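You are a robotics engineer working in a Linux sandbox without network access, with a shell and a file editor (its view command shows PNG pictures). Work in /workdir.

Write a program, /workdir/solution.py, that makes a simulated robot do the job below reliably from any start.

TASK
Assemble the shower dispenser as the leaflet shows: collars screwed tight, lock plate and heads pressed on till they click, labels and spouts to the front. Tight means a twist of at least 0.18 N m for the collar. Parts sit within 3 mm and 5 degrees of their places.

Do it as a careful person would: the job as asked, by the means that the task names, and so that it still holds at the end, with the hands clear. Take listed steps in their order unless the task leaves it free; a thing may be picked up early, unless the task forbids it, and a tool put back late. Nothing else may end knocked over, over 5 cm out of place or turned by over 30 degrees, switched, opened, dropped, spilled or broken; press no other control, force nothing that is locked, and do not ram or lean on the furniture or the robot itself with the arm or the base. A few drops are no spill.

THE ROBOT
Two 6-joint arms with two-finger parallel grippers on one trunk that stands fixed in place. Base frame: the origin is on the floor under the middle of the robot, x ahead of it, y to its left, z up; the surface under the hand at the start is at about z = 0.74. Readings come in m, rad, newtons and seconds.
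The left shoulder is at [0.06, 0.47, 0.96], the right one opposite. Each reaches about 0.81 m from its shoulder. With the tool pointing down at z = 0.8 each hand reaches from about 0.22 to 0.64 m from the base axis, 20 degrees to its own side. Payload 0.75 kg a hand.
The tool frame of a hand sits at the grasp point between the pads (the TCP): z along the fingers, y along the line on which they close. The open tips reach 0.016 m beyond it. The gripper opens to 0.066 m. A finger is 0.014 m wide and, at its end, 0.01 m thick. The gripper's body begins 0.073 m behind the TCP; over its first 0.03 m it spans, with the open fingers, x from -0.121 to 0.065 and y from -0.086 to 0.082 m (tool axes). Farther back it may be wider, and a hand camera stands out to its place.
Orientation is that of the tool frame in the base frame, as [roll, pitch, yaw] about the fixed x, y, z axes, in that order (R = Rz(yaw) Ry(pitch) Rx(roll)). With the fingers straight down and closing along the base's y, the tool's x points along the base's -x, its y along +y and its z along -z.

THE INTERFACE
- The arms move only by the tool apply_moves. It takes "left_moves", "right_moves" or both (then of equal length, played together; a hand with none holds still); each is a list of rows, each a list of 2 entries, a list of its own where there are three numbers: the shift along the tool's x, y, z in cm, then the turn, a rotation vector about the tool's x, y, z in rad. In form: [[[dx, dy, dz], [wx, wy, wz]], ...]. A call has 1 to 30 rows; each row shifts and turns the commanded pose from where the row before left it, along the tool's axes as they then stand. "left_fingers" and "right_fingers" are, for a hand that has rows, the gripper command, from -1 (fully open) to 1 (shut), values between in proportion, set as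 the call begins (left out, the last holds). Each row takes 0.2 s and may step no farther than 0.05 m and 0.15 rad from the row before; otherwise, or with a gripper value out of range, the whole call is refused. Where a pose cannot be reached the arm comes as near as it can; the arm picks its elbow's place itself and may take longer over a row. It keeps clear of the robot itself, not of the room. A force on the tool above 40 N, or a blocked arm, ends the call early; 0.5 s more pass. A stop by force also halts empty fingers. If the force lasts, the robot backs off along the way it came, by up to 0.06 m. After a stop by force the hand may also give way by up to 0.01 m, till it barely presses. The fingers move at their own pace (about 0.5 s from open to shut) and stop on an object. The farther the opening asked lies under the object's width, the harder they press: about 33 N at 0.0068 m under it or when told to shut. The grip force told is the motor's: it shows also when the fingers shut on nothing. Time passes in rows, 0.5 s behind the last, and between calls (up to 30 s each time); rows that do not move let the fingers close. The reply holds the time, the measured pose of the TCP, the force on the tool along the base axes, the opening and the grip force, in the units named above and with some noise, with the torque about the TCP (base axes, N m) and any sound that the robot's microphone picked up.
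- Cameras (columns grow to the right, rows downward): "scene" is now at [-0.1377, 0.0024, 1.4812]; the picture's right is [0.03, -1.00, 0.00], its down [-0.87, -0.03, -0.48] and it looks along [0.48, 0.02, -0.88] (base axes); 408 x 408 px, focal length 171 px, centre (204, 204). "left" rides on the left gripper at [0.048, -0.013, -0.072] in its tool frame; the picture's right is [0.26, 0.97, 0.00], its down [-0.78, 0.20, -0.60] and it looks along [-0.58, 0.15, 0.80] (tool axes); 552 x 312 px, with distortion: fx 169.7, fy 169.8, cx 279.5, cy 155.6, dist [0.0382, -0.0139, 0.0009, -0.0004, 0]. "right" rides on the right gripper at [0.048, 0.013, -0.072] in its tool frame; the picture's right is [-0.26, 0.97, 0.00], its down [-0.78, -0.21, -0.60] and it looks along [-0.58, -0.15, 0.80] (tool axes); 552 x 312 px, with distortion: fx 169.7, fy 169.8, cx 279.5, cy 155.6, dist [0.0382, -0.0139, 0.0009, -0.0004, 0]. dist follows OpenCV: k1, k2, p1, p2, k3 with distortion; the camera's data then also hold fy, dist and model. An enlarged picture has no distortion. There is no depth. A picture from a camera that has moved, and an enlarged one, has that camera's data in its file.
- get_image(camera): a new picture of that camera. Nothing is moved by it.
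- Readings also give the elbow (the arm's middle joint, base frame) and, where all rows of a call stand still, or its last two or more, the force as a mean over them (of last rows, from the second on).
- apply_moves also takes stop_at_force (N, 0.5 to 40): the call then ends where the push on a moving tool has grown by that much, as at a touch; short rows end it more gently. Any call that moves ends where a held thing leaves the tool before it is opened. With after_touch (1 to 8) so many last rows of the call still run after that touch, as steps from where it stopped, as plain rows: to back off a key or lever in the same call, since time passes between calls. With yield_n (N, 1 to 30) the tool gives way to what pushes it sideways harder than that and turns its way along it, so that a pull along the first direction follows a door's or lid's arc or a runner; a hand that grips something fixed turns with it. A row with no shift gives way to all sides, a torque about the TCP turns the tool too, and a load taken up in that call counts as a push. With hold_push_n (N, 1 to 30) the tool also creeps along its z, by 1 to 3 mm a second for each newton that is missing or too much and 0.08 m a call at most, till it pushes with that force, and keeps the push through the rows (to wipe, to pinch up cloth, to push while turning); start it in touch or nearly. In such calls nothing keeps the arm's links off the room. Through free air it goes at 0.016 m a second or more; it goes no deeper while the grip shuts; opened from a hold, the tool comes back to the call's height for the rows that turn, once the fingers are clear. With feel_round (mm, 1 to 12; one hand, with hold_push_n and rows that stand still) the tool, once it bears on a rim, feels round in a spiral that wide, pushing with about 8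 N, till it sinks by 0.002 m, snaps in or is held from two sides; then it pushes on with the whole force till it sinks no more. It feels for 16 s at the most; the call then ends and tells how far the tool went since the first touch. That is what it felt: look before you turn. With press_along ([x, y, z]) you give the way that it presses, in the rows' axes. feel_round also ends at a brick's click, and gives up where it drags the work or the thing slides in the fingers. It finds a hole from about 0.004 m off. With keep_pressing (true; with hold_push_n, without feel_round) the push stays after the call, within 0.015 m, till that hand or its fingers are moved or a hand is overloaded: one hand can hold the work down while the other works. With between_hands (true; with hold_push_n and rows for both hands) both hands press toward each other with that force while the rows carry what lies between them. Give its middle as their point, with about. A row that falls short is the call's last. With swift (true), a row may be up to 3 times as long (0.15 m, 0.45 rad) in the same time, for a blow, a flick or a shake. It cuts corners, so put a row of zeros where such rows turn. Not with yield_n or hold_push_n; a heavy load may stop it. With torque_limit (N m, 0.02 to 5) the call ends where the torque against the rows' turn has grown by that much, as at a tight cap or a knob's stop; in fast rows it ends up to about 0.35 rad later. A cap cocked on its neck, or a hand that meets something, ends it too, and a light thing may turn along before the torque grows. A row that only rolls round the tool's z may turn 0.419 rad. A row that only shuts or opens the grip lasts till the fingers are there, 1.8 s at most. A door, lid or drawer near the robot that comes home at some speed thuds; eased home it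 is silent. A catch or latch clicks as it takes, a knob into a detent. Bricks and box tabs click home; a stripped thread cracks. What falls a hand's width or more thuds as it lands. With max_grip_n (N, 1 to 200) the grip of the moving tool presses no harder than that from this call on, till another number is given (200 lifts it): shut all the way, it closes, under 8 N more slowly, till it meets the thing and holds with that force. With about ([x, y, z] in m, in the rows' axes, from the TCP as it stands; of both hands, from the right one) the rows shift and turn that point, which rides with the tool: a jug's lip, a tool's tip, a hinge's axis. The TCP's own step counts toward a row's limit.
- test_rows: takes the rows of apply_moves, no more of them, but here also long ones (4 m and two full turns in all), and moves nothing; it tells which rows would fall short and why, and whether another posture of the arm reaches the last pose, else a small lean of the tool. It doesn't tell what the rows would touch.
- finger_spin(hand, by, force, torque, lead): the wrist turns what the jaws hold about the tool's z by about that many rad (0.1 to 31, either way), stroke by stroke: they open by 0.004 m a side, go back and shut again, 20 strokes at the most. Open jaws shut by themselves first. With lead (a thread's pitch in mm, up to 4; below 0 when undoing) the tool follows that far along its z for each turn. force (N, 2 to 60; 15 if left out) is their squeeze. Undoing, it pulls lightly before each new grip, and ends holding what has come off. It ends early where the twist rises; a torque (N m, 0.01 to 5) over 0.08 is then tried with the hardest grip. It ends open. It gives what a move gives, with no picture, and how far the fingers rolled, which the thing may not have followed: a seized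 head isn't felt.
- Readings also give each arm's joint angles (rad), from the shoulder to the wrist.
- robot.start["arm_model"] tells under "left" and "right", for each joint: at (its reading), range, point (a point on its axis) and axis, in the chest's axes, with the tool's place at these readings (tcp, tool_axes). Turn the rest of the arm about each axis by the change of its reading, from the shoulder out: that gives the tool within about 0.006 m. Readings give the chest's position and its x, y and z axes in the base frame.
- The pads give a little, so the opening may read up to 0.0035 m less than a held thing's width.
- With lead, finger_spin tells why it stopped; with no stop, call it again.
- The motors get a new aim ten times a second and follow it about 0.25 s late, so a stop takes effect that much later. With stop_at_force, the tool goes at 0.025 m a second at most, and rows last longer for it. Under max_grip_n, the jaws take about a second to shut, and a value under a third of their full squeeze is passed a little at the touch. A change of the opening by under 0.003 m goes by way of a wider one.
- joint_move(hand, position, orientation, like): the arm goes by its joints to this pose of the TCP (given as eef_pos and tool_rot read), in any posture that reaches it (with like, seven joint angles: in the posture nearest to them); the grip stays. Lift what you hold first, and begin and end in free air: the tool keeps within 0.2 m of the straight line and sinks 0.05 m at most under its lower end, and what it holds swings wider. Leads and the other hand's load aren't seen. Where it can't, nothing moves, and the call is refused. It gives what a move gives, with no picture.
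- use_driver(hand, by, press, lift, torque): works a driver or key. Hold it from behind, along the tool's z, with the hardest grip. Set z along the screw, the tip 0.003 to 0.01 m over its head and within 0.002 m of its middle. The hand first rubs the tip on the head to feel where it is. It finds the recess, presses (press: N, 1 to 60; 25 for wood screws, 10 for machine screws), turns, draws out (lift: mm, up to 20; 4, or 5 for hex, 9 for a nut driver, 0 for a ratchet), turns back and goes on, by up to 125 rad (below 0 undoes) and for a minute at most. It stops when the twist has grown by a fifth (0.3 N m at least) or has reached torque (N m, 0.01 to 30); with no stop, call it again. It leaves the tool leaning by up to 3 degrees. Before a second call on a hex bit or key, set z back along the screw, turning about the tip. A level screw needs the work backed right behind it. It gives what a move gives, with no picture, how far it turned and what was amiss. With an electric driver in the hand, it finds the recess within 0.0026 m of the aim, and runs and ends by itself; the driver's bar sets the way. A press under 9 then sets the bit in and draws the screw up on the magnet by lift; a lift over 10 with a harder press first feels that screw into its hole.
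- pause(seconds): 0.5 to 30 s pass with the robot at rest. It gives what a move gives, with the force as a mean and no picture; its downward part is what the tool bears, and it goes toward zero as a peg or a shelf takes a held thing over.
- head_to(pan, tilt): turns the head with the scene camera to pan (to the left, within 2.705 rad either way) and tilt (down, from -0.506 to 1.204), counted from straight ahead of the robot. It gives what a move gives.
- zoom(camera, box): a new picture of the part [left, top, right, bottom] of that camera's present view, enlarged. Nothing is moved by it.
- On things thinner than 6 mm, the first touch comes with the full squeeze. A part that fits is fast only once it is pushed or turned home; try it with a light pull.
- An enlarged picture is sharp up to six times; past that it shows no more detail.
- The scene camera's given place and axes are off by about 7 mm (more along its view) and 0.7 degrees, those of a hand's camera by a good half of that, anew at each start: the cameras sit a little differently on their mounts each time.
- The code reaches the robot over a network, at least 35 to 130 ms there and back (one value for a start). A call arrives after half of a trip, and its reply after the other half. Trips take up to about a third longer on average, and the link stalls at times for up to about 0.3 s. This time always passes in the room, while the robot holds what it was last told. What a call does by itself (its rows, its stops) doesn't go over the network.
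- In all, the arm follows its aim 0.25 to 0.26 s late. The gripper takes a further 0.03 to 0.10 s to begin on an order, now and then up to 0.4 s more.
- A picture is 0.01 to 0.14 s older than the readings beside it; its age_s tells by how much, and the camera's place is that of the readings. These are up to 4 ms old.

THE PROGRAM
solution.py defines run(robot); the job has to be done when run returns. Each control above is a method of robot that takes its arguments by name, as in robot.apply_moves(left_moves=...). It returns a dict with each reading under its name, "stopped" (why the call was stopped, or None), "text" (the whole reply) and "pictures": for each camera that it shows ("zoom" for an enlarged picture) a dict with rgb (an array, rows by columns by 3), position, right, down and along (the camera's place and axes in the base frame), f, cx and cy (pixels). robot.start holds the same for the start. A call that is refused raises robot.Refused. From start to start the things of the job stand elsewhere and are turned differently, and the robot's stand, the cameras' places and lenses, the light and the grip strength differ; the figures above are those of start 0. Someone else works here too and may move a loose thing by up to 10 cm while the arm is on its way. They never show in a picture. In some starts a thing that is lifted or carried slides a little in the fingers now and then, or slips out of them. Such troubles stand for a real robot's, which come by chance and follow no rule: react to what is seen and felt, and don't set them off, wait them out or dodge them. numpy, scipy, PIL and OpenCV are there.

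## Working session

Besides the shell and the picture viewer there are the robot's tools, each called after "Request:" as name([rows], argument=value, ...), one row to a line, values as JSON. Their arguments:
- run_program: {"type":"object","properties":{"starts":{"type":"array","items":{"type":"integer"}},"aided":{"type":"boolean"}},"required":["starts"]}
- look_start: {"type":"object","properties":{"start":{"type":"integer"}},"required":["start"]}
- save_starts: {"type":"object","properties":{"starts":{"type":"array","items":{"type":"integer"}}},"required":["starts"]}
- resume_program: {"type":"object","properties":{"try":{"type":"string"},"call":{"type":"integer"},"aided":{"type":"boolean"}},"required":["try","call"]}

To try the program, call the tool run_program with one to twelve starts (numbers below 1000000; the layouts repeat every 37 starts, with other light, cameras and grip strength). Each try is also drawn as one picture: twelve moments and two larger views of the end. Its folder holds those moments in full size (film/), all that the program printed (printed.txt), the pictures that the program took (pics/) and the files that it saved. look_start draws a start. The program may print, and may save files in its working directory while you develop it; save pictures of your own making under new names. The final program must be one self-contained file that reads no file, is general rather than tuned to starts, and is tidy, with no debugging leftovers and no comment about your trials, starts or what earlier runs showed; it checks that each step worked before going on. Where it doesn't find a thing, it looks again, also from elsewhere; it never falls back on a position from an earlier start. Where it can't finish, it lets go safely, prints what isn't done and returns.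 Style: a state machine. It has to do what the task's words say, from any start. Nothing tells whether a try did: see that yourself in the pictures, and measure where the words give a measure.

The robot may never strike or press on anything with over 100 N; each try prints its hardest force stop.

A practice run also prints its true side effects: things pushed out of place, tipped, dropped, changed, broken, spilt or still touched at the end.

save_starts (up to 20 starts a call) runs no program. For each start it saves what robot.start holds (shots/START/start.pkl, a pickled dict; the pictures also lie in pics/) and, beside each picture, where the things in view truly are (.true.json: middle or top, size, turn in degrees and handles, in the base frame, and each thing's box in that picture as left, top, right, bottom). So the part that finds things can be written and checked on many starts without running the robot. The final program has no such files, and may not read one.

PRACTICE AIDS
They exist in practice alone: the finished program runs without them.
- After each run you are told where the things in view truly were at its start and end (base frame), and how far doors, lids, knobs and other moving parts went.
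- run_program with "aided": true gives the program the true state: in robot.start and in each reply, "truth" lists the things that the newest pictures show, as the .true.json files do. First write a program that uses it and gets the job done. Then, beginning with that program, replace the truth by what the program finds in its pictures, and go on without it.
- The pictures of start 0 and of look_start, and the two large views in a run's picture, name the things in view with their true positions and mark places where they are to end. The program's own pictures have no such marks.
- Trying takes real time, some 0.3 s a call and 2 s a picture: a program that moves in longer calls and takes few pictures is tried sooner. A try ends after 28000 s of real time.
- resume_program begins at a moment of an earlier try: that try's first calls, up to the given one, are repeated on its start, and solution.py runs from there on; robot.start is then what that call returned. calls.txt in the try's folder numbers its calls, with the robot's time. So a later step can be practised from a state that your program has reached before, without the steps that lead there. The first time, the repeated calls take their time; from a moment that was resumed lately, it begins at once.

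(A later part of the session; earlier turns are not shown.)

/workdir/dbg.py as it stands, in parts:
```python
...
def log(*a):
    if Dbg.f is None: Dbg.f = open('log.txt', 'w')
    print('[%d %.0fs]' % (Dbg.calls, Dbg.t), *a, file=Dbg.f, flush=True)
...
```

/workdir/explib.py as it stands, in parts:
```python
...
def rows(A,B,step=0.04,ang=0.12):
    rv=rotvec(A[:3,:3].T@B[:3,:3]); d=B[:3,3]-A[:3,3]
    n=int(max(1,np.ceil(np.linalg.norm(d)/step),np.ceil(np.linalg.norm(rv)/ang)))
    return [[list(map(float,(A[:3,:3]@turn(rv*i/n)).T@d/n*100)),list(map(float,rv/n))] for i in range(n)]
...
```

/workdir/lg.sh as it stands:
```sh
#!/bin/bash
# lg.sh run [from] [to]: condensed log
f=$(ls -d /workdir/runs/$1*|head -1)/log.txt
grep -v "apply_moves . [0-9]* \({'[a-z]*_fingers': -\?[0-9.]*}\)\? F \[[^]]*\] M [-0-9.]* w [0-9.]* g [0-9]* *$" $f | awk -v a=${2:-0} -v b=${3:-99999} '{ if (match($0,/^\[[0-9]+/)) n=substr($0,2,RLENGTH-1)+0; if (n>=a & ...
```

Request:
resume_program(try="017_start1", call=544, aided=true)

```text
start 1: the program ran to its end; ended at 1387 s after 349 calls; force stops 0; side effects: none; picture: runs/023_start1/film.png
truly, at the start (base frame, m): shampoo bottle middle [0.329, 0.112, 0.803], turned 126.0 degrees; pump middle [0.515, 0.24, 0.816], turned -90.0 degrees; conditioner bottle middle [0.44, 0.076, 0.803], turned 80.0 degrees; pump middle [0.515, 0.18, 0.816], turned -90.0 degrees; body wash bottle middle [0.267, 0.232, 0.803], turned 12.0 degrees; pump middle [0.515, 0.12, 0.816], turned -90.0 degrees; collar middle [0.34, -0.255, 0.758], turned -90.0 degrees; pump head middle [0.491, -0.275, 0.772], turned -90.0 degrees; collar middle [0.327, -0.317, 0.758], turned 38.0 degrees; pump head middle [0.491, -0.335, 0.772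], turned -90.0 degrees; collar middle [0.34, -0.375, 0.758], turned -90.0 degrees; pump head middle [0.491, -0.395, 0.772], turned -90.0 degrees; lock plate middle [0.51, -0.09, 0.766], turned -90.0 degrees; dispenser bracket middle [0.345, -0.06, 0.806], turned -90.0 degrees; dispenser parts board middle [0.415, -0.06, 0.792], turned -90.0 degrees
truly, at the end (base frame, m): shampoo bottle middle [0.348, 0.004, 0.811], turned -92.0 degrees; pump middle [0.348, 0.004, 0.836], turned -62.0 degrees; conditioner bottle middle [0.348, -0.06, 0.811], turned -92.0 degrees; pump middle [0.348, -0.06, 0.836], turned -47.0 degrees; body wash bottle middle [0.348, -0.124, 0.811], turned -91.0 degrees; pump middle [0.348, -0.124, 0.836], turned -83.0 degrees; collar middle [0.348, -0.06, 0.862], turned 107.0 degrees; collar middle [0.348, 0.004, 0.862], turned 85.0 degrees; pump head middle [0.492, -0.334, 0.772], turned -90.0 degrees; collar middle [0.348, -0.124, 0.862], turned -19.0 degrees; pump head middle [0.492, -0.394, 0.772], turned -90.0 degrees; lock plate middle [0.348, -0.06, 0.855], turned -90.0 degrees; dispenser bracket middle [0.348, -0.06, 0.806], turned -90.0 degrees; dispenser parts board middle [0.416, -0.059, 0.792], turned -90.0 degrees; leaflet middle [0.764, -0.004, 0.873], turned -106.0 degrees; yellow cloth middle [0.419, 0.465, 0.746]
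```

```bash
cd /workdir; ./lg.sh 023 | cut -c1-200 | head -120
```

```text
[544 683s] MOVE cost 0.56 right collar collar on the blue bottle from [-4. -198.8 16.2] z [-0. -0. -1.] x [0.3 1. -0. ] to [2.7 -3.4 123.4] z [0. 0. -1.] x [-0.3 1. 0. ] w 32.0
[546 698s] BRACKET [2. -3. 0.] 0.0
[549 701s] LOOK 1 right tool [-0.2 -203.7 56.5] moved [1. -1.5 -3.1 0.4 0.9 0. ] board 0.68 103 br [0.9 -2.6 0.5]
[549 701s] collar cr 0.86 c[-4.4 -197.9 7.5] yaw 0.0 lean 0.7 TRUE c[-5. -195. 8.] yaw 0.0 tilt 0 err [0.6 -2.9 -0.5] 
[550 703s] settle True [-3.7 6.3 7. 0.8 -0.9 -0.2] -> [-0.9 1.5 2.3 0.2 -0.1 0.4]
[551 704s] glide True [-1.2 1.2 -28.7 0.2 -0.1 0.4] -> [0.3 0. -2.2 -0.2 0.3 0.2]
[553 704s] LOOK 2 right tool [-3.9 -196. 35.2] moved [0.6 1.7 0.5 0. 0.1 -0.3] board 0.81 92 br [1. -3.1 0.6]
[553 704s] collar cr 0.85 c[-3.8 -196.3 8.4] yaw 0.0 lean 0.7 TRUE c[-5. -195. 8.] yaw 0.0 tilt 0 err [1.2 -1.3 0.4] 
[553 704s] settle True [0.3 -0. -1.9 -0.3 0.1 0.4] -> [0.3 -0. -1.9 -0.3 0.1 0.4]
[554 706s] glide True [0.2 -0.2 -15.9 -0.3 0.1 0.4] -> [-0.6 -0.3 -0.1 0.1 0. -0.2]
[554 706s] settle True [-0.6 -0.3 -0.1 0.1 0. -0.2] -> [-0.6 -0.3 -0.1 0.1 0. -0.2]
[555 708s] apply_moves r 4 {'max_grip_n': 200, 'right_fingers': 1.0} F [-6.4 -4.8 2.8] M 0.04 w 31.0 g 26 
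[556 709s] glide True [0. 0. 30. 0. 0. 0.] -> [1.7 0.7 1.1 -0.1 -0.5 0.3]
[559 721s] glide True [-0.6 2.2 3.4 0.7 0.3 0.4] -> [0.9 -0.6 1. 0. -0.1 -0.1]
[561 721s] LOOK 3 right tool [-1.1 -1. 172.5] moved [-2.6 1.2 0.3 -0.2 -0.2 0.1] board 0.75 166 br [1.3 -3.3 0.4]
[561 721s] collar cr 0.57 c[-1.1 -1.4 162. ] yaw 30.8 lean 0.8 TRUE c[-1. -1. 162.] yaw 31.0 tilt 1 err [-0.1 -0.4 0. ] inhand [-0.1 -0.1 18.5 -1.1 0.1 -57.3]
[561 721s] blue bottle cr 0.40 c[1.5 -3.6 61.6] yaw 0.2 lean 0.8 TRUE c[2. -3. 61.] yaw 0.0 tilt 0 err [-0.5 -0.6 0.6] 
[564 725s] settle True [2.9 -2.7 -0.1 -0.8 -0.3 -0.4] -> [0.2 0.9 1. 0.1 -0.2 -0. ]
[565 726s] glide True [0.2 0.9 -28. 0.1 -0.2 -0. ] -> [-0.3 -0.1 -1.3 -0.2 -0. -0. ]
[567 726s] LOOK 4 right tool [2.2 -3.6 144.7] moved [0.2 -0.1 -0. -0.1 -0.1 -0.1] board 0.81 162 br [1.5 -3.2 0.4]
[567 726s] collar cr 0.57 c[2.3 -3.9 134.5] yaw 30.4 lean 0.3 TRUE c[2. -4. 133.] yaw 31.0 tilt 0 err [0.3 0.1 1.5] inhand [0.1 -0.1 18.2 -1.3 0.2 -57.3]
[567 726s] blue bottle cr 0.30 c[1.6 -3.2 62.3] yaw 0.3 lean 0.5 TRUE c[2. -3. 61.] yaw 0.0 tilt 0 err [-0.4 -0.2 1.3] 
[569 729s] settle True [-0.3 0.6 -0.9 -0.3 -0. 0. ] -> [0.1 -0.1 0.1 0.2 0.1 0.2]
[570 730s] glide True [0.1 -0.1 -9. 0.2 0.1 0.2] -> [1.4 -1.1 0.8 -0.2 -0.2 -0.4]
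[571 731s] glide True [1.4 -1.1 -9. -0.2 -0.2 -0.4] -> [-0.2 -1.9 -5.4 -0.6 0.2 -0.5]
[572 732s] glide True [-0.2 -1.9 -9. -0.6 0.2 -0.5] -> [-0.4 -2.9 -9. -0.8 0.5 -0.4]
[574 732s] LOOK 5 right tool [2.1 -0.1 130.4] moved [-0.2 0.1 0.2 -0.1 -0. -0.1] board 0.81 166 br [1.5 -3.1 0.3]
[574 732s] collar cr 0.57 c[2.3 -0.3 120.6] yaw 30.7 lean 0.4 TRUE c[2. -1. 120.] yaw 31.0 tilt 1 err [0.3 0.7 0.6] inhand [-0.2 -0.2 17.8 -0.3 0.8 -57.3]
[574 732s] blue bottle cr 0.38 c[2. -2.4 61.8] yaw 0.5 lean 0.9 TRUE c[2. -2. 61.] yaw 0.0 tilt 1 err [-0. -0.4 0.8] 
[576 737s] glide True [-0.7 0.5 45. 0. 0. 0. ] -> [-0.6 0.5 2.6 0. 0.2 0.1]
[578 737s] LOOK 6 right tool [1.6 -0.2 173.3] moved [-0. 0.1 0.2 -0.1 0. -0.1] board 0.73 205 br [1.5 -3. 0.1]
[578 737s] collar cr 0.55 c[2.1 -2.1 120.4] yaw 30.7 lean 0.2 TRUE c[2. -2. 119.] yaw 31.0 tilt 0 err [0.1 -0.1 1.4] 
[578 737s] MISFIT [0.4 8.4 0.2]
[582 750s] LOOK 7 right tool [-0.6 0.2 172.7] moved [-1.1 0.4 -0.6 -0. -0.1 0.1] board 0.86 349 br [1.4 -2.9 0.1]
[582 750s] collar cr 0.49 c[1.8 -2.5 120.6] yaw 30.9 lean 0.3 TRUE c[2. -2. 119.] yaw 31.0 tilt 0 err [-0.2 -0.5 1.6] 
[582 750s] blue bottle cr 0.61 c[1.4 -2.6 61.7] yaw 0.2 lean 0.6 TRUE c[2. -2. 61.] yaw 0.0 tilt 0 err [-0.6 -0.6 0.7] 
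[583 751s] settle True [2.3 -2.7 -1.1 -0.2 0.1 -0.1] -> [1.2 -0.7 1.1 -0.1 0. -0.1]
[584 753s] glide True [1.2 -0.7 -38.9 -0.1 0. -0.1] -> [0.2 0. -1.4 -0.1 0. -0.1]
[586 753s] LOOK 8 right tool [2.4 -2.4 132.9] moved [0.8 0.2 0. 0.2 -0.1 -0.1] board 0.86 331 br [1.3 -2.9 0.1]
[586 753s] collar cr 0.54 c[1.6 -2.8 120. ] yaw 30.7 lean 0.3 TRUE c[2. -2. 119.] yaw 31.0 tilt 0 err [-0.4 -0.8 1. ] 
[586 753s] blue bottle cr 0.39 c[1.4 -2.7 61.9] yaw -0.0 lean 0.5 TRUE c[2. -2. 61.] yaw 0.0 tilt 0 err [-0.6 -0.7 0.9] 
[588 756s] settle True [-0.8 -0.4 -1.9 -0.2 0.1 -0. ] -> [0.1 0.4 0.5 0.1 -0.2 -0.2]
[590 764s] apply_moves r 30 {'torque_limit': 0.12} F [8.4 11.6 2.3] M 0.04 w 31.0 g 26 
[591 765s] apply_moves r 1 {'torque_limit': 0.12} F [7.9 10.7 2.3] M 0.03 w 31.0 g 26 
[592 773s] BRACKET [2. -2. 0.] 0.0
[592 773s] apply_moves r 30 {'torque_limit': 0.12} F [6.7 8.4 2. ] M 0.04 w 31.0 g 26 
[593 774s] apply_moves r 1 {'torque_limit': 0.12} F [6.2 8.6 1.7] M 0.02 w 31.0 g 26 
[594 784s] apply_moves r 30 {'torque_limit': 0.12} F [-6.9 -11.4 3.8] M 0.00 w 31.0 g 26 
[595 785s] apply_moves r 1 {'torque_limit': 0.12} F [-6.7 -9.5 5.6] M 0.03 w 31.0 g 26 
[596 790s] apply_moves r 14 {'torque_limit': 0.12} F [-5.3 -6.4 5.2] M 0.03 w 31.0 g 26 
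[601 801s] LOOK 9 right tool [3.2 -2.2 127.2] moved [0.3 0.1 0.2 0. 0.1 0. ] board 0.86 342 br [1.5 -2.9 0. ]
[601 801s] collar cr 0.54 c[1.6 -2.7 117.5] yaw 30.4 lean 0.5 TRUE c[2. -2. 117.] yaw 79.0 tilt 0 err [-0.4 -0.7 0.5] 
[601 801s] blue bottle cr 0.43 c[1.5 -2.6 62. ] yaw -0.3 lean 0.4 TRUE c[2. -2. 61.] yaw 0.0 tilt 0 err [-0.5 -0.6 1. ] 
[604 804s] settle True [-1.6 -0.5 1.3 -0.1 0.1 0.2] -> [-0.4 -0.2 -0.7 -0. 0. -0.1]
[606 814s] apply_moves r 30 {'torque_limit': 0.12} F [1.4 1.2 -1.5] M 0.01 w 30.0 g 24 
[607 815s] apply_moves r 1 {'torque_limit': 0.12} F [2.1 2.4 -1.7] M 0.03 w 30.0 g 26 
[608 824s] apply_moves r 30 {'torque_limit': 0.12} F [5.3 6.3 -2.9] M 0.01 w 30.0 g 25 
[609 824s] apply_moves r 1 {'torque_limit': 0.12} F [4.4 6.3 -2.2] M 0.06 w 30.0 g 25 
[610 834s] apply_moves r 30 {'torque_limit': 0.12} F [-8.2 -10.8 2. ] M 0.02 w 30.0 g 25 
[611 834s] apply_moves r 1 {'torque_limit': 0.12} F [-7.4 -11.9 2.2] M 0.01 w 30.0 g 26 
[612 838s] apply_moves r 14 {'torque_limit': 0.12} F [-1.6 -4.1 4.6] M 0.00 w 30.0 g 24 
[617 849s] LOOK 10 right tool [2.2 -2.7 124.6] moved [0.2 -0.2 -0. 0.1 0. 0.1] board 0.85 332 br [1.7 -2.9 0. ]
[617 849s] collar cr 0.44 c[1.4 -3. 114.9] yaw 30.3 lean 2.9 TRUE c[2. -2. 114.] yaw 130.0 tilt 0 err [-0.6 -1. 0.9] 
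[617 849s] blue bottle cr 0.44 c[1.5 -2.9 62.5] yaw -0.4 lean 0.4 TRUE c[2. -2. 61.] yaw -1.0 tilt 0 err [-0.5 -0.9 1.5] 
[617 849s] settle True [-0.4 -0.2 1.2 0.2 -0.1 0.4] -> [-0.4 -0.2 1.2 0.2 -0.1 0.4]
[619 853s] apply_moves r 30 {'torque_limit': 0.12} F [-4.5 -5.2 -1.4] M 0.00 w 30.9 g 26 stopped in row 5 (right hand): the torque grew by the amount asked; the commanded pose is now the measured one 
[626 869s] apply_moves r 30 {'torque_limit': 0.12} F [6.1 10.6 0.5] M 0.09 w 30.9 g 26 
[627 869s] apply_moves r 1 {'torque_limit': 0.12} F [6.6 9.3 2.1] M 0.07 w 30.9 g 27 
[628 877s] apply_moves r 30 {'torque_limit': 0.12} F [3.8 4.9 1.4] M 0.03 w 30.9 g 26 
[629 878s] apply_moves r 1 {'torque_limit': 0.12} F [4.2 4.7 0.7] M 0.01 w 30.9 g 26 
[630 886s] apply_moves r 30 {'torque_limit': 0.12} F [-7. -10.2 2.8] M 0.43 w 31.3 g 26 
[631 886s] apply_moves r 1 {'torque_limit': 0.12} F [-6. -10.6 3.8] M 0.41 w 31.3 g 26 
[633 890s] apply_moves r 3 {'right_fingers': -0.36363636363636354} F [-3.8 -5.3 -0.8] M 0.06 w 45.2 g 0 right hand out of reach, approached as far as the arm can: row 1 (row 1: the arm can't take that
[634 891s] glide True [-0.1 -0.1 35. 0. 0. 0. ] -> [1. 1.3 3. -0.7 0.6 -2.9]
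[636 891s] LOOK 11 right tool [0.2 -2.3 153.5] moved [-0.4 -0.1 0.1 -0. -0.1 0. ] board 0.77 205 br [1.9 -2.6 0. ]
[636 891s] collar cr 0.55 c[1.6 -2.2 112.4] yaw 29.5 lean 0.8 TRUE c[2. -2. 112.] yaw -163.0 tilt 0 err [-0.4 -0.2 0.4] 
[636 891s] blue bottle cr 0.53 c[1.5 -2.3 61.9] yaw -1.2 lean 0.5 TRUE c[2. -2. 61.] yaw -1.0 tilt 0 err [-0.5 -0.3 0.9] 
[636 891s] TIGHT True [0.3 0.2 0.8] real 399 cpu 15
[636 891s] CHECKPOINT collar0
[636 891s] MOVE cost 0.60 right collar collar on the green bottle from [-16.9 -260.3 16.6] z [-0.1 -0.1 -1. ] x [-0.7 -0.7 0.2] to [1.1 60.7 122.4] z [-0. 0.2 -1. ] x [-0.3 1. 0.2] w 32.0
[640 906s] LOOK 12 right tool [-12. -255.1 60.8] moved [-2. -3.5 -1.6 0.7 -0.1 0.3] board 0.71 129 br [1.9 -2.6 0. ]
[640 906s] collar cr 0.84 c[-18. -260.1 8. ] yaw 0.0 lean 0.8 TRUE c[-18. -257. 8.] yaw 128.0 tilt 0 err [-0. -3.1 -0. ] 
[640 906s] settle True [-0.3 1.3 2.5 0.1 -0.2 -0.2] -> [-0.3 1.3 2.5 0.1 -0.2 -0.2]
[641 909s] glide True [-3.7 -2.4 -28.1 0.1 -0.2 -0.2] -> [0.6 -1.1 0. 0.1 -0.4 -0.3]
[643 909s] LOOK 13 right tool [-15.8 -256.5 32.5] moved [0.5 -0.1 -0.2 0.1 -0.1 0.1] board 0.65 118 br [1.9 -2.6 0. ]
[643 909s] collar cr 0.83 c[-18.1 -259.8 7.7] yaw 0.1 lean 0.8 TRUE c[-18. -257. 8.] yaw 128.0 tilt 0 err [-0.1 -2.8 -0.3] 
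[643 909s] settle True [0.1 -0.8 -0.1 0.2 -0.1 -0.4] -> [0.1 -0.8 -0.1 0.2 -0.1 -0.4]
[644 911s] glide True [-1.5 -2.4 -13.9 0.2 -0.1 -0.4] -> [0.5 -0.8 -0.7 0. -0.1 -0.1]
[644 911s] settle True [0.5 -0.8 -0.7 0. -0.1 -0.1] -> [0.5 -0.8 -0.7 0. -0.1 -0.1]
[645 912s] apply_moves r 4 {'max_grip_n': 200, 'right_fingers': 1.0} F [0.8 1.3 7.3] M -0.13 w 30.5 g 26 
[646 914s] glide True [0. 0. 30. 0. 0. 0.] -> [0.7 1.2 1.7 -0.1 -0. -0. ]
[650 931s] glide True [-2.1 1.4 3.2 0.7 -0. 0.3] -> [-0.5 0.5 2.6 0.4 -0.1 -0. ]
[652 931s] LOOK 14 right tool [0.9 60.1 170.3] moved [-0.7 -0.4 0.6 0.1 -0. 0.1] board 0.75 234 br [2. -2.6 0.1]
[652 931s] collar cr 0.61 c[0.5 61.4 159.1] yaw -119.8 lean 0.5 TRUE c[1. 62. 159.] yaw 9.0 tilt 0 err [-0.5 -0.6 0.1] inhand [-1.8 0.1 19.2 9.3 -0.6 -56.5]
[652 931s] green bottle cr 0.42 c[2.7 62.1 61.7] yaw 0.1 lean 2.4 TRUE c[2. 62. 61.] yaw 0.0 tilt 0 err [0.7 0.1 0.7] 
[653 932s] settle True [0.9 1.8 2.9 -0.5 -0.1 -0.1] -> [0.6 0.7 -0.6 -0.1 0.2 -0.1]
[654 934s] glide True [0.6 0.7 -29.6 -0.1 0.2 -0.1] -> [-0.2 -1. -0.4 -0.2 0.1 -0.1]
[656 934s] LOOK 15 right tool [2.4 62.8 144.5] moved [0.4 -0.1 0. 0. -0.1 0.1] board 0.72 230 br [2.1 -2.5 0.1]
[656 934s] collar cr 0.64 c[1.9 64. 133.4] yaw -119.7 lean 0.5 TRUE c[2. 65. 133.] yaw 9.0 tilt 0 err [-0.1 -1. 0.4] inhand [-1.9 0.1 19.1 9.5 -0.8 -56.5]
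[656 934s] green bottle cr 0.39 c[2.5 61.4 61.4] yaw 0.6 lean 2.5 TRUE c[2. 62. 61.] yaw 0.0 tilt 0 err [0.5 -0.6 0.4] 
[658 936s] settle True [-0.9 -1.6 -0.8 -0.1 0.4 -0.2] -> [0.2 -0.1 0.7 -0.1 -0.2 -0.1]
[660 936s] LOOK 16 right tool [1.4 61.3 143. ] moved [0.1 -0.1 -0. 0. -0. 0. ] board 0.76 229 br [2.1 -2.5 0.2]
[660 936s] collar cr 0.64 c[0.9 62.6 132. ] yaw -119.8 lean 0.3 TRUE c[2. 63. 132.] yaw 9.0 tilt 0 err [-1.1 -0.4 -0. ] inhand [-1.8 0.1 19. 9.6 -0.6 -56.5]
[660 936s] green bottle cr 0.32 c[2.6 62.9 62. ] yaw -0.1 lean 3.0 TRUE c[2. 62. 61.] yaw 0.0 tilt 0 err [0.6 0.9 1. ] 
[668 944s] settle False [-0.1 1.7 1.3 0.1 -0.3 -0.1] -> [0.9 -0.1 -0.8 -0.2 -0.2 0.1]
[670 944s] LOOK 17 right tool [0.3 63.1 145.5] moved [-0.1 0.1 0.3 -0. -0. 0. ] board 0.75 234 br [2. -2.5 0.2]
[670 944s] collar cr 0.64 c[-0.2 64.5 134.4] yaw -119.9 lean 0.4 TRUE c[0. 65. 134.] yaw 9.0 tilt 1 err [-0.2 -0.5 0.4] inhand [-1.8 0.1 19. 9.5 -0.5 -56.5]
[670 944s] green bottle cr 0.40 c[2.8 61.2 62.3] yaw 0.0 lean 3.1 TRUE c[2. 62. 61.] yaw 0.0 tilt 0 err [0.8 -0.8 1.3] 
[675 948s] settle True [1.3 -1.8 -0.8 -0.2 -0.3 0.1] -> [-0. -0.2 0.3 -0.1 -0.1 0.1]
[677 948s] LOOK 18 right tool [1.6 61.3 144.3] moved [0.1 -0.2 -0. -0. -0.1 0.1] board 0.72 239 br [2. -2.5 0.2]
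[677 948s] collar cr 0.65 c[1.2 62.6 133.3] yaw -119.9 lean 0.1 TRUE c[2. 63. 133.] yaw 9.0 tilt 0 err [-0.8 -0.4 0.3] inhand [-1.8 0.1 19. 9.5 -0.5 -56.5]
[677 948s] green bottle cr 0.27 c[2.7 60.8 62.6] yaw 0.3 lean 3.5 TRUE c[2. 62. 61.] yaw 0.0 tilt 0 err [0.7 -1.2 1.6] 
[678 950s] glide True [-0.1 0.2 -9. 0. -0.1 0.1] -> [-0.3 0.1 -0.1 -0. -0. 0.1]
[679 952s] glide True [-0.3 0.1 -9. -0. -0. 0.1] -> [-0.8 -0.7 -4.4 -0.4 -0. 0.2]
[680 953s] glide True [-0.8 -0.7 -9. -0.4 -0. 0.2] -> [-1.2 -1.9 -8.8 -0.8 0.1 0.2]
[682 953s] LOOK 19 right tool [2.7 63.4 130.5] moved [0. 0.1 -0.1 -0. -0.1 -0.1] board 0.75 236 br [2.2 -2.3 0.2]
[682 953s] collar cr 0.59 c[2.4 64.4 120. ] yaw -120.1 lean 1.1 TRUE c[3. 65. 120.] yaw 12.0 tilt 1 err [-0.6 -0.6 -0. ] inhand [-2.5 -0.1 18.4 11.2 0. -56.2]
[682 953s] green bottle cr 0.40 c[3.1 63.3 62.2] yaw 0.4 lean 3.5 TRUE c[3. 63. 61.] yaw 1.0 tilt 1 err [0.1 0.3 1.2] 
[684 957s] glide True [1.9 -7.9 44.3 0. 0. 0. ] -> [0.4 1. 0.7 0.5 -0.7 -0.1]
[686 957s] LOOK 20 right tool [4.8 55.4 174.4] moved [0.3 0.3 0. -0.1 -0.1 -0. ] board 0.67 323 br [2.6 -2.1 0.3]
```

```bash
cd /workdir && for d in runs/012* runs/013* runs/01[4-9]* runs/02*; do echo $d $(stat -c %y $d/solution.py | cut -c12-19) $(stat -c %y $d/calls.txt | cut -c12-19) $(tail -1 $d/calls.txt) ; done; ls -la --time-style=full-iso runs/023_start1 | head -12 | cut -c30-; ./lg.sh 023 | grep "TIGHT\|MISFIT\|MOVE" | cut -c1-150; ./lg.sh 023 633 633| cut -c1-900; grep "^\[633" runs/023_start1/log.txt
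```

```text
runs/012_start37 08:34:01 00:00:00 75 86.3 s apply_moves
runs/012_start38 08:33:59 00:00:00 75 85.9 s apply_moves
runs/012_start39 08:34:00 00:00:00 76 83.3 s apply_moves
runs/012_start40 08:33:59 00:00:00 75 81.9 s apply_moves
runs/013_start43 08:36:30 00:00:00 75 83.1 s apply_moves
runs/013_start45 08:36:10 00:00:00 76 83.3 s apply_moves
runs/013_start46 08:36:56 00:00:00 75 84.0 s apply_moves
runs/013_start48 08:36:11 00:00:00 76 83.1 s apply_moves
runs/013_start52 08:36:56 00:00:00 75 82.9 s apply_moves
runs/013_start54 08:36:30 00:00:00 76 84.2 s apply_moves
runs/013_start55 08:36:56 00:00:00 75 81.0 s apply_moves
runs/013_start58 08:36:32 00:00:00 75 82.0 s apply_moves
runs/013_start61 08:36:56 00:00:00 77 87.6 s apply_moves
runs/013_start64 08:36:10 00:00:00 75 84.6 s apply_moves
runs/013_start65 08:36:31 00:00:00 75 82.0 s apply_moves
runs/013_start70 08:36:10 00:00:00 75 79.8 s apply_moves
runs/014_start1 09:30:21 00:00:00 22 48.8 s zoom
runs/015_start1 09:32:17 00:00:00 245 395.1 s apply_moves
runs/016_start1 09:42:37 00:00:00 249 411.4 s get_image
runs/017_start1 09:49:22 00:00:00 544 683.4 s apply_moves
runs/018_start1 09:57:51 00:00:00 629 978.1 s zoom
runs/019_start1 10:13:26 00:00:00 706 836.8 s zoom
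runs/020_start1 10:19:35 00:00:00 756 915.7 s zoom
runs/021_start1 10:27:43 00:00:00 847 1033.4 s zoom
runs/022_start1 10:37:16 00:00:00 939 1171.5 s zoom
runs/023_start1 10:57:29 00:00:00 893 1387.1 s zoom

4096 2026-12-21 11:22:59.867898955 +0000 .
4096 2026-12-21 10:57:29.115846199 +0000 ..
3954 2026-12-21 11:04:13.537959108 +0000 C636_collar0.pkl
3951 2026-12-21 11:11:16.522317187 +0000 C735_collar1.pkl
6844 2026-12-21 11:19:57.607892674 +0000 C836_collar2.pkl
0639 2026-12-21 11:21:40.871896233 +0000 C884_over.pkl
1190 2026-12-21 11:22:03.543897014 +0000 C893_plate.pkl
9765 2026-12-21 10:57:51.883846984 +0000 L001.jpg
4347 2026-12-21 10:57:51.887846984 +0000 L001.pkl
2855 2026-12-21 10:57:56.939847158 +0000 L002.jpg
2070 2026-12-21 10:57:56.947847158 +0000 L002.pkl
[544 683s] MOVE cost 0.56 right collar collar on the blue bottle from [-4. -198.8 16.2] z [-0. -0. -1.] x [0.3 1. -0. ] to [2.7 -3.4 123.4] z [0. 0. -
[578 737s] MISFIT [0.4 8.4 0.2]
[636 891s] TIGHT True [0.3 0.2 0.8] real 399 cpu 15
[636 891s] MOVE cost 0.60 right collar collar on the green bottle from [-16.9 -260.3 16.6] z [-0.1 -0.1 -1. ] x [-0.7 -0.7 0.2] to [1.1 60.7 122.4] z 
[686 957s] MISFIT [2.9 7.7 3.1]
[735 1099s] TIGHT True [0.4 0.6 0.7] real 822 cpu 32
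[735 1099s] MOVE cost 0.54 right collar collar on the orange bottle from [-4.7 -317.8 18. ] z [-0.2 -0.1 -1. ] x [-1. -0.3 0.2] to [3.2 -70.7 122. ] z
[783 1164s] MISFIT [0.5 8.8 2.9]
[836 1324s] TIGHT True [0.3 -0.1 0.3] real 1343 cpu 47
[836 1324s] MOVE cost 0.64 right plate lock plate from [164.7 -33.5 25.9] z [0. 0.3 -0.9] x [-0. 0.9 0.3] to [1.7 -5. 113. ] z [0. 0.3 -0.9] x [0. 0.9
[893 1387s] MISFIT [0.4 2.6 0.6]
[633 890s] apply_moves r 3 {'right_fingers': -0.36363636363636354} F [-3.8 -5.3 -0.8] M 0.06 w 45.2 g 0 right hand out of reach, approached as far as the arm can: row 1 (row 1: the arm can't take that pose from this posture; short by 0.0 m and 0.052 rad)
[633 890s]     apply_moves r 3 {'right_fingers': -0.36363636363636354} F [-3.8 -5.3 -0.8] M 0.06 w 45.2 g 0  right hand out of reach, approached as far as the arm can: row 1 (row 1: the arm can't take that pose from this posture; short by 0.0 m and 0.052 rad)
```

```bash
cd /workdir && ./lg.sh 023 836 | cut -c1-220
```

```text
[836 1324s] LOOK 39 right tool [-0.9 -67.5 151.8] moved [-1.3 -0.9 -0.4 -0.1 -0.2 0. ] board 0.77 312 br [2. -1.4 -0.2]
[836 1324s] collar cr 0.73 c[1.6 -65.6 111.6] yaw -91.0 lean 0.3 TRUE c[3. -64. 112.] yaw 71.0 tilt 0 err [-1.4 -1.6 -0.4] 
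[836 1324s] orange bottle cr 0.77 c[2. -65.6 61.3] yaw -0.7 lean 0.8 TRUE c[3. -64. 61.] yaw -1.0 tilt 0 err [-1. -1.6 0.3] 
[836 1324s] TIGHT True [0.3 -0.1 0.3] real 1343 cpu 47
[836 1324s] CHECKPOINT collar2
[836 1324s] MOVE cost 0.64 right plate lock plate from [164.7 -33.5 25.9] z [0. 0.3 -0.9] x [-0. 0.9 0.3] to [1.7 -5. 113. ] z [0. 0.3 -0.9] x [0. 0.9 0.3] w 46.0
[840 1336s] LOOK 40 right tool [164.1 -47.6 67.3] moved [-0.2 -0.9 0.5 0.2 -0.1 0.3] board 0.79 333 br [2.8 -1.2 -0.2]
[840 1336s] plate cr 0.75 c[164.7 -29.9 17. ] yaw 0.2 lean 0.2 TRUE c[166. -29. 16.] yaw 0.0 tilt 0 err [-1.3 -0.9 1. ] 
[840 1336s] settle True [0.8 -1.3 1.4 -0.1 0.1 -0.4] -> [0.8 -1.3 1.4 -0.1 0.1 -0.4]
[841 1338s] glide True [0.7 9.4 -27.7 -0.1 0.1 -0.4] -> [-1.2 2. 0.7 0.3 -0.1 0.1]
[843 1338s] LOOK 41 right tool [166.2 -39.9 38.9] moved [0.2 0.3 0.1 0. -0.2 -0.1] board 0.87 266 br [3.2 -0.9 -0.2]
[843 1338s] plate cr 0.71 c[164.7 -29.8 17.1] yaw 0.1 lean 0.2 TRUE c[166. -29. 16.] yaw 0.0 tilt 0 err [-1.3 -0.8 1.1] 
[844 1340s] settle True [-1.4 1.8 0.7 0.2 0.1 -0. ] -> [0.7 -0.5 1.4 0.2 0.1 0. ]
[845 1341s] glide True [0.7 4.3 -11.8 0.2 0.1 0. ] -> [0.4 0.4 -1.3 0.3 0.1 -0.1]
[845 1341s] settle True [0.4 0.4 -1.3 0.3 0.1 -0.1] -> [0.4 0.4 -1.3 0.3 0.1 -0.1]
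[846 1342s] apply_moves r 4 {'max_grip_n': 200, 'right_fingers': 1.0} F [-6.7 -5.1 3.3] M 0.11 w 44.9 g 26 
[847 1344s] glide True [0. 0. 30. 0. 0. 0.] -> [1.4 0.3 1. -0. -0.2 -0.1]
[850 1354s] glide True [-1.3 1.6 -2. 0.1 0.3 0.4] -> [-0.6 0.8 0.5 0.2 0.2 0. ]
[852 1354s] LOOK 42 right tool [3.4 -5.1 172. ] moved [0.1 -0.6 0.2 0. -0. 0.1] board 0.89 173 br [3.2 -0.9 -0.2]
[852 1354s] plate cr 0.67 c[3.5 -1.6 161.3] yaw -0.1 lean 0.3 TRUE c[4. 0. 161.] yaw 0.0 tilt 1 err [-0.5 -1.6 0.3] inhand [-1.2 -0.1 13.6 19.5 0.2 -53.9]
[853 1357s] glide True [-0.5 0.6 -33.7 0.1 0.3 -0.1] -> [-0.1 -0.6 0. -0. 0.2 -0.2]
[855 1357s] LOOK 43 right tool [3. -3.9 138.4] moved [0. 0. 0.1 0.1 0.1 -0.2] board 0.91 160 br [3.1 -0.9 -0.3]
[855 1357s] plate cr 0.63 c[3.3 -0.2 124.4] yaw 0.4 lean 4.6 TRUE c[4. 0. 127.] yaw 0.0 tilt 0 err [-0.7 -0.2 -2.6] inhand [-2. 0.2 16.9 15.3 0.3 -55.2]
[862 1364s] settle True [-0.4 -1. 3.2 -4.6 0. -0.7] -> [0.1 0.2 0.2 -0.1 0.1 0.3]
[864 1364s] LOOK 44 right tool [2.3 -3.2 141.6] moved [-0.1 0.6 -0.1 -0.1 0. -0.2] board 0.85 177 br [3.1 -0.8 -0.3]
[864 1364s] plate cr 0.55 c[2.4 -0.8 130.6] yaw -1.3 lean 4.4 TRUE c[3. 0. 130.] yaw -1.0 tilt 5 err [-0.6 -0.8 0.6] inhand [-1.4 -0. 13.6 19.4 -0.1 -53.9]
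[872 1371s] settle False [0.4 0.1 -3. 4.4 0.4 1.1] -> [-0.3 0.3 0.3 0. 0.1 -0.2]
[874 1371s] LOOK 45 right tool [2.9 -4.8 137.8] moved [-0.2 -0.3 -0.3 0. 0. -0. ] board 0.89 168 br [3.1 -0.7 -0.3]
[874 1371s] plate cr 0.58 c[3.1 -1.1 124.2] yaw 0.4 lean 3.0 TRUE c[4. -1. 126.] yaw 0.0 tilt 0 err [-0.9 -0.1 -1.8] inhand [-1.9 0.1 16.5 16.6 0.3 -54.8]
[879 1376s] settle True [-0.2 0.2 3.4 -3. -0.2 -0.7] -> [-0.4 0.1 0.3 0.1 0. 0.2]
[881 1376s] LOOK 46 right tool [3.5 -3.6 140.9] moved [0.6 0.3 -0.1 -0.1 -0. -0.1] board 0.84 186 br [3.2 -0.6 -0.3]
[881 1376s] plate cr 0.53 c[3.6 -1. 129.9] yaw -1.1 lean 3.2 TRUE c[5. -1. 130.] yaw -1.0 tilt 3 err [-1.4 0. -0.1] inhand [-1.5 -0. 13.6 19.5 0.2 -53.9]
[884 1379s] settle True [-0.7 0.4 -2.4 3.2 0.2 0.8] -> [-0.5 0.1 -0.5 -0.2 0. -0.2]
[884 1379s] CHECKPOINT over
[885 1380s] glide True [-0.5 0.1 -9. -0.2 0. -0.2] -> [0.2 -0.9 -1. -0.1 0.2 -0.1]
[886 1381s] glide True [0.2 -0.9 -9. -0.1 0.2 -0.1] -> [-0.5 -1. -1.7 -0.1 0.3 -0.1]
[887 1382s] glide True [-0.5 -1. -5.2 -0.1 0.3 -0.1] -> [-0.6 -1. -4.8 -0.2 0.3 -0. ]
[889 1382s] LOOK 47 right tool [3.2 -3.2 122.9] moved [-0.3 -0.2 -0.2 0.2 0. -0.1] board 0.91 166 br [2.9 -0.8 -0.2]
[889 1382s] plate cr 0.73 c[3.2 0.4 111.9] yaw -0.3 lean 0.7 TRUE c[4. 1. 112.] yaw 0.0 tilt 0 err [-0.8 -0.6 -0.1] inhand [-1.3 -0.1 13.9 19.8 -0.2 -53.8]
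[891 1387s] glide True [-0.4 -15.7 42.2 0. 0. 0. ] -> [3.4 -1.8 -0.2 0.2 0.1 -0.1]
[893 1387s] LOOK 48 right tool [0.2 -17.4 165.4] moved [0.4 -0.2 0.3 0. 0.2 -0. ] board 0.79 256 br [3. -0.8 -0.2]
[893 1387s] plate cr 0.69 c[2.4 -0.9 106.2] yaw -0.1 lean 0.6 TRUE c[3. 0. 105.] yaw 0.0 tilt 0 err [-0.6 -0.9 1.2] 
[893 1387s] MISFIT [0.4 2.6 0.6]
[893 1387s] CHECKPOINT plate
```

```bash
cd /workdir && cat > prof.py <<'EOF'
import sys,glob,os,re
for run in sys.argv[1:]:
    d=glob.glob(f'runs/{run}*')[0]; rows=[]
    for l in open(d+'/log.txt'):
        m=re.match(r'\[(\d+) (\d+)s\] LOOK (\d+)',l)
        if m: rows.append((int(m[3]),int(m[1]),int(m[2]),os.path.getmtime(f'{d}/L{int(m[3]):03d}.pkl')))
    print(run,' '.join('%d:%dc/%ds/%.0f'%(b[0],b[1]-a[1],b[2]-a[2],b[3]-a[3]) for a,b in zip(rows,rows[1:])))
    print('total',rows[-1][1]-rows[0][1],rows[-1][2]-rows[0][2],rows[-1][3]-rows[0][3])
EOF
python prof.py 015 017 023 | cut -c1-900; nproc; ps aux --sort=-%cpu | head -5 | cut -c1-150
```

```text
015 2:3c/8s/8 3:9c/37s/30 4:4c/10s/10 5:3c/7s/8 6:3c/4s/5 7:3c/5s/5 8:8c/41s/27 9:8c/38s/30 10:4c/3s/4 11:9c/16s/22 12:3c/1s/4 13:3c/2s/5 14:6c/4s/7 15:3c/2s/4 16:3c/2s/7 17:3c/2s/6 18:4c/4s/6 19:4c/13s/10 20:3c/3s/4 21:9c/18s/21 22:10c/6s/10 23:3c/2s/4 24:10c/7s/11 25:5c/3s/6 26:10c/7s/13 27:3c/2s/6 28:3c/1s/6 29:3c/2s/7 30:4c/5s/7 31:4c/11s/11 32:4c/4s/5 33:9c/22s/25 34:9c/6s/9 35:3c/1s/4 36:3c/3s/5 37:10c/6s/10 38:10c/7s/11 39:10c/7s/10 40:5c/3s/6 41:3c/2s/5 42:3c/2s/6 43:4c/4s/8
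total 223 333 407.5004017353058
017 2:4c/3s/4 3:10c/18s/19 4:10c/6s/8 5:7c/5s/6 6:3c/1s/4 7:3c/2s/4 8:4c/2s/4 9:3c/1s/3 10:4c/3s/5 11:11c/9s/11 12:8c/6s/7 13:4c/2s/5 14:3c/2s/5 15:3c/2s/5 16:4c/4s/6 17:4c/12s/10 18:4c/3s/4 19:8c/17s/19 20:10c/7s/9 21:10c/7s/9 22:10c/7s/10 23:3c/2s/4 24:4c/2s/5 25:4c/3s/5 26:10c/7s/11 27:11c/9s/13 28:10c/7s/11 29:9c/6s/10 30:3c/2s/6 31:5c/3s/7 32:3c/2s/5 33:4c/3s/6 34:4c/9s/9 35:3c/2s/4 36:10c/21s/19 37:10c/7s/9 38:3c/1s/4 39:10c/7s/9 40:11c/8s/10 41:3c/2s/4 42:3c/3s/5 43:3c/1s/4 44:3c/3s/6 45:3c/1s/5 46:4c/3s/6 47:3c/1s/6 48:11c/8s/18 49:4c/4s/7
total 281 246 363.10548067092896
023 2:4c/3s/5 3:8c/17s/22 4:6c/5s/8 5:7c/6s/12 6:4c/5s/10 7:4c/13s/15 8:4c/3s/6 9:15c/48s/100 10:16c/48s/94 11:19c/42s/110 12:4c/15s/16 13:3c/3s/5 14:9c/22s/32 15:4c/3s/8 16:4c/2s/6 17:10c/8s/15 18:7c/4s/10 19:5c/5s/14 20:4c/4s/9 21:5c/18s/19 22:4c/3s/7 23:15c/46s/108 24:13c/42s/86 25:12c/33s/89 26:5c/20s/21 27:5c/3s/6 28:9c/19s/29 29:6c/5s/10 30:4c/2s/6 31:3c/2s/5 32:4c/2s/8 33:8c/7s/18 34:4c/5s/10 35:4c/14s/18 36:3c/3s/5 37:13c/51s/125 38:15c/48s/125 39:18c/44s/135 40:4c/12s/15 41:3c/2s/5 42:9c/16s/31 43:3c/3s/7 44:9c/7s/14 45:10c/7s/15 46:7c/5s/12 47:8c/6s/15 48:4c/5s/12
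total 344 686 1451.6520500183105
2
USER       PID %CPU %MEM    VSZ   RSS TTY      STAT START   TIME COMMAND
root         1  0.3  0.3  68312 13628 ?        S<Ll 07:42   0:48 /process_api --firecracker-init --addr 0.0.0.0:2024 --max-ws-buffer-size 32768 --bloc
root      4318  0.2  0.0      0     0 ?        I    10:41   0:07 [kdamond.0]
root       444  0.0  0.0   5548  1076 ?        Sl   07:43   0:02 line_io_tools/binary_backend --uid 1000 --gid 1000 --startup-timeout 60 --env {"AWS_C
```

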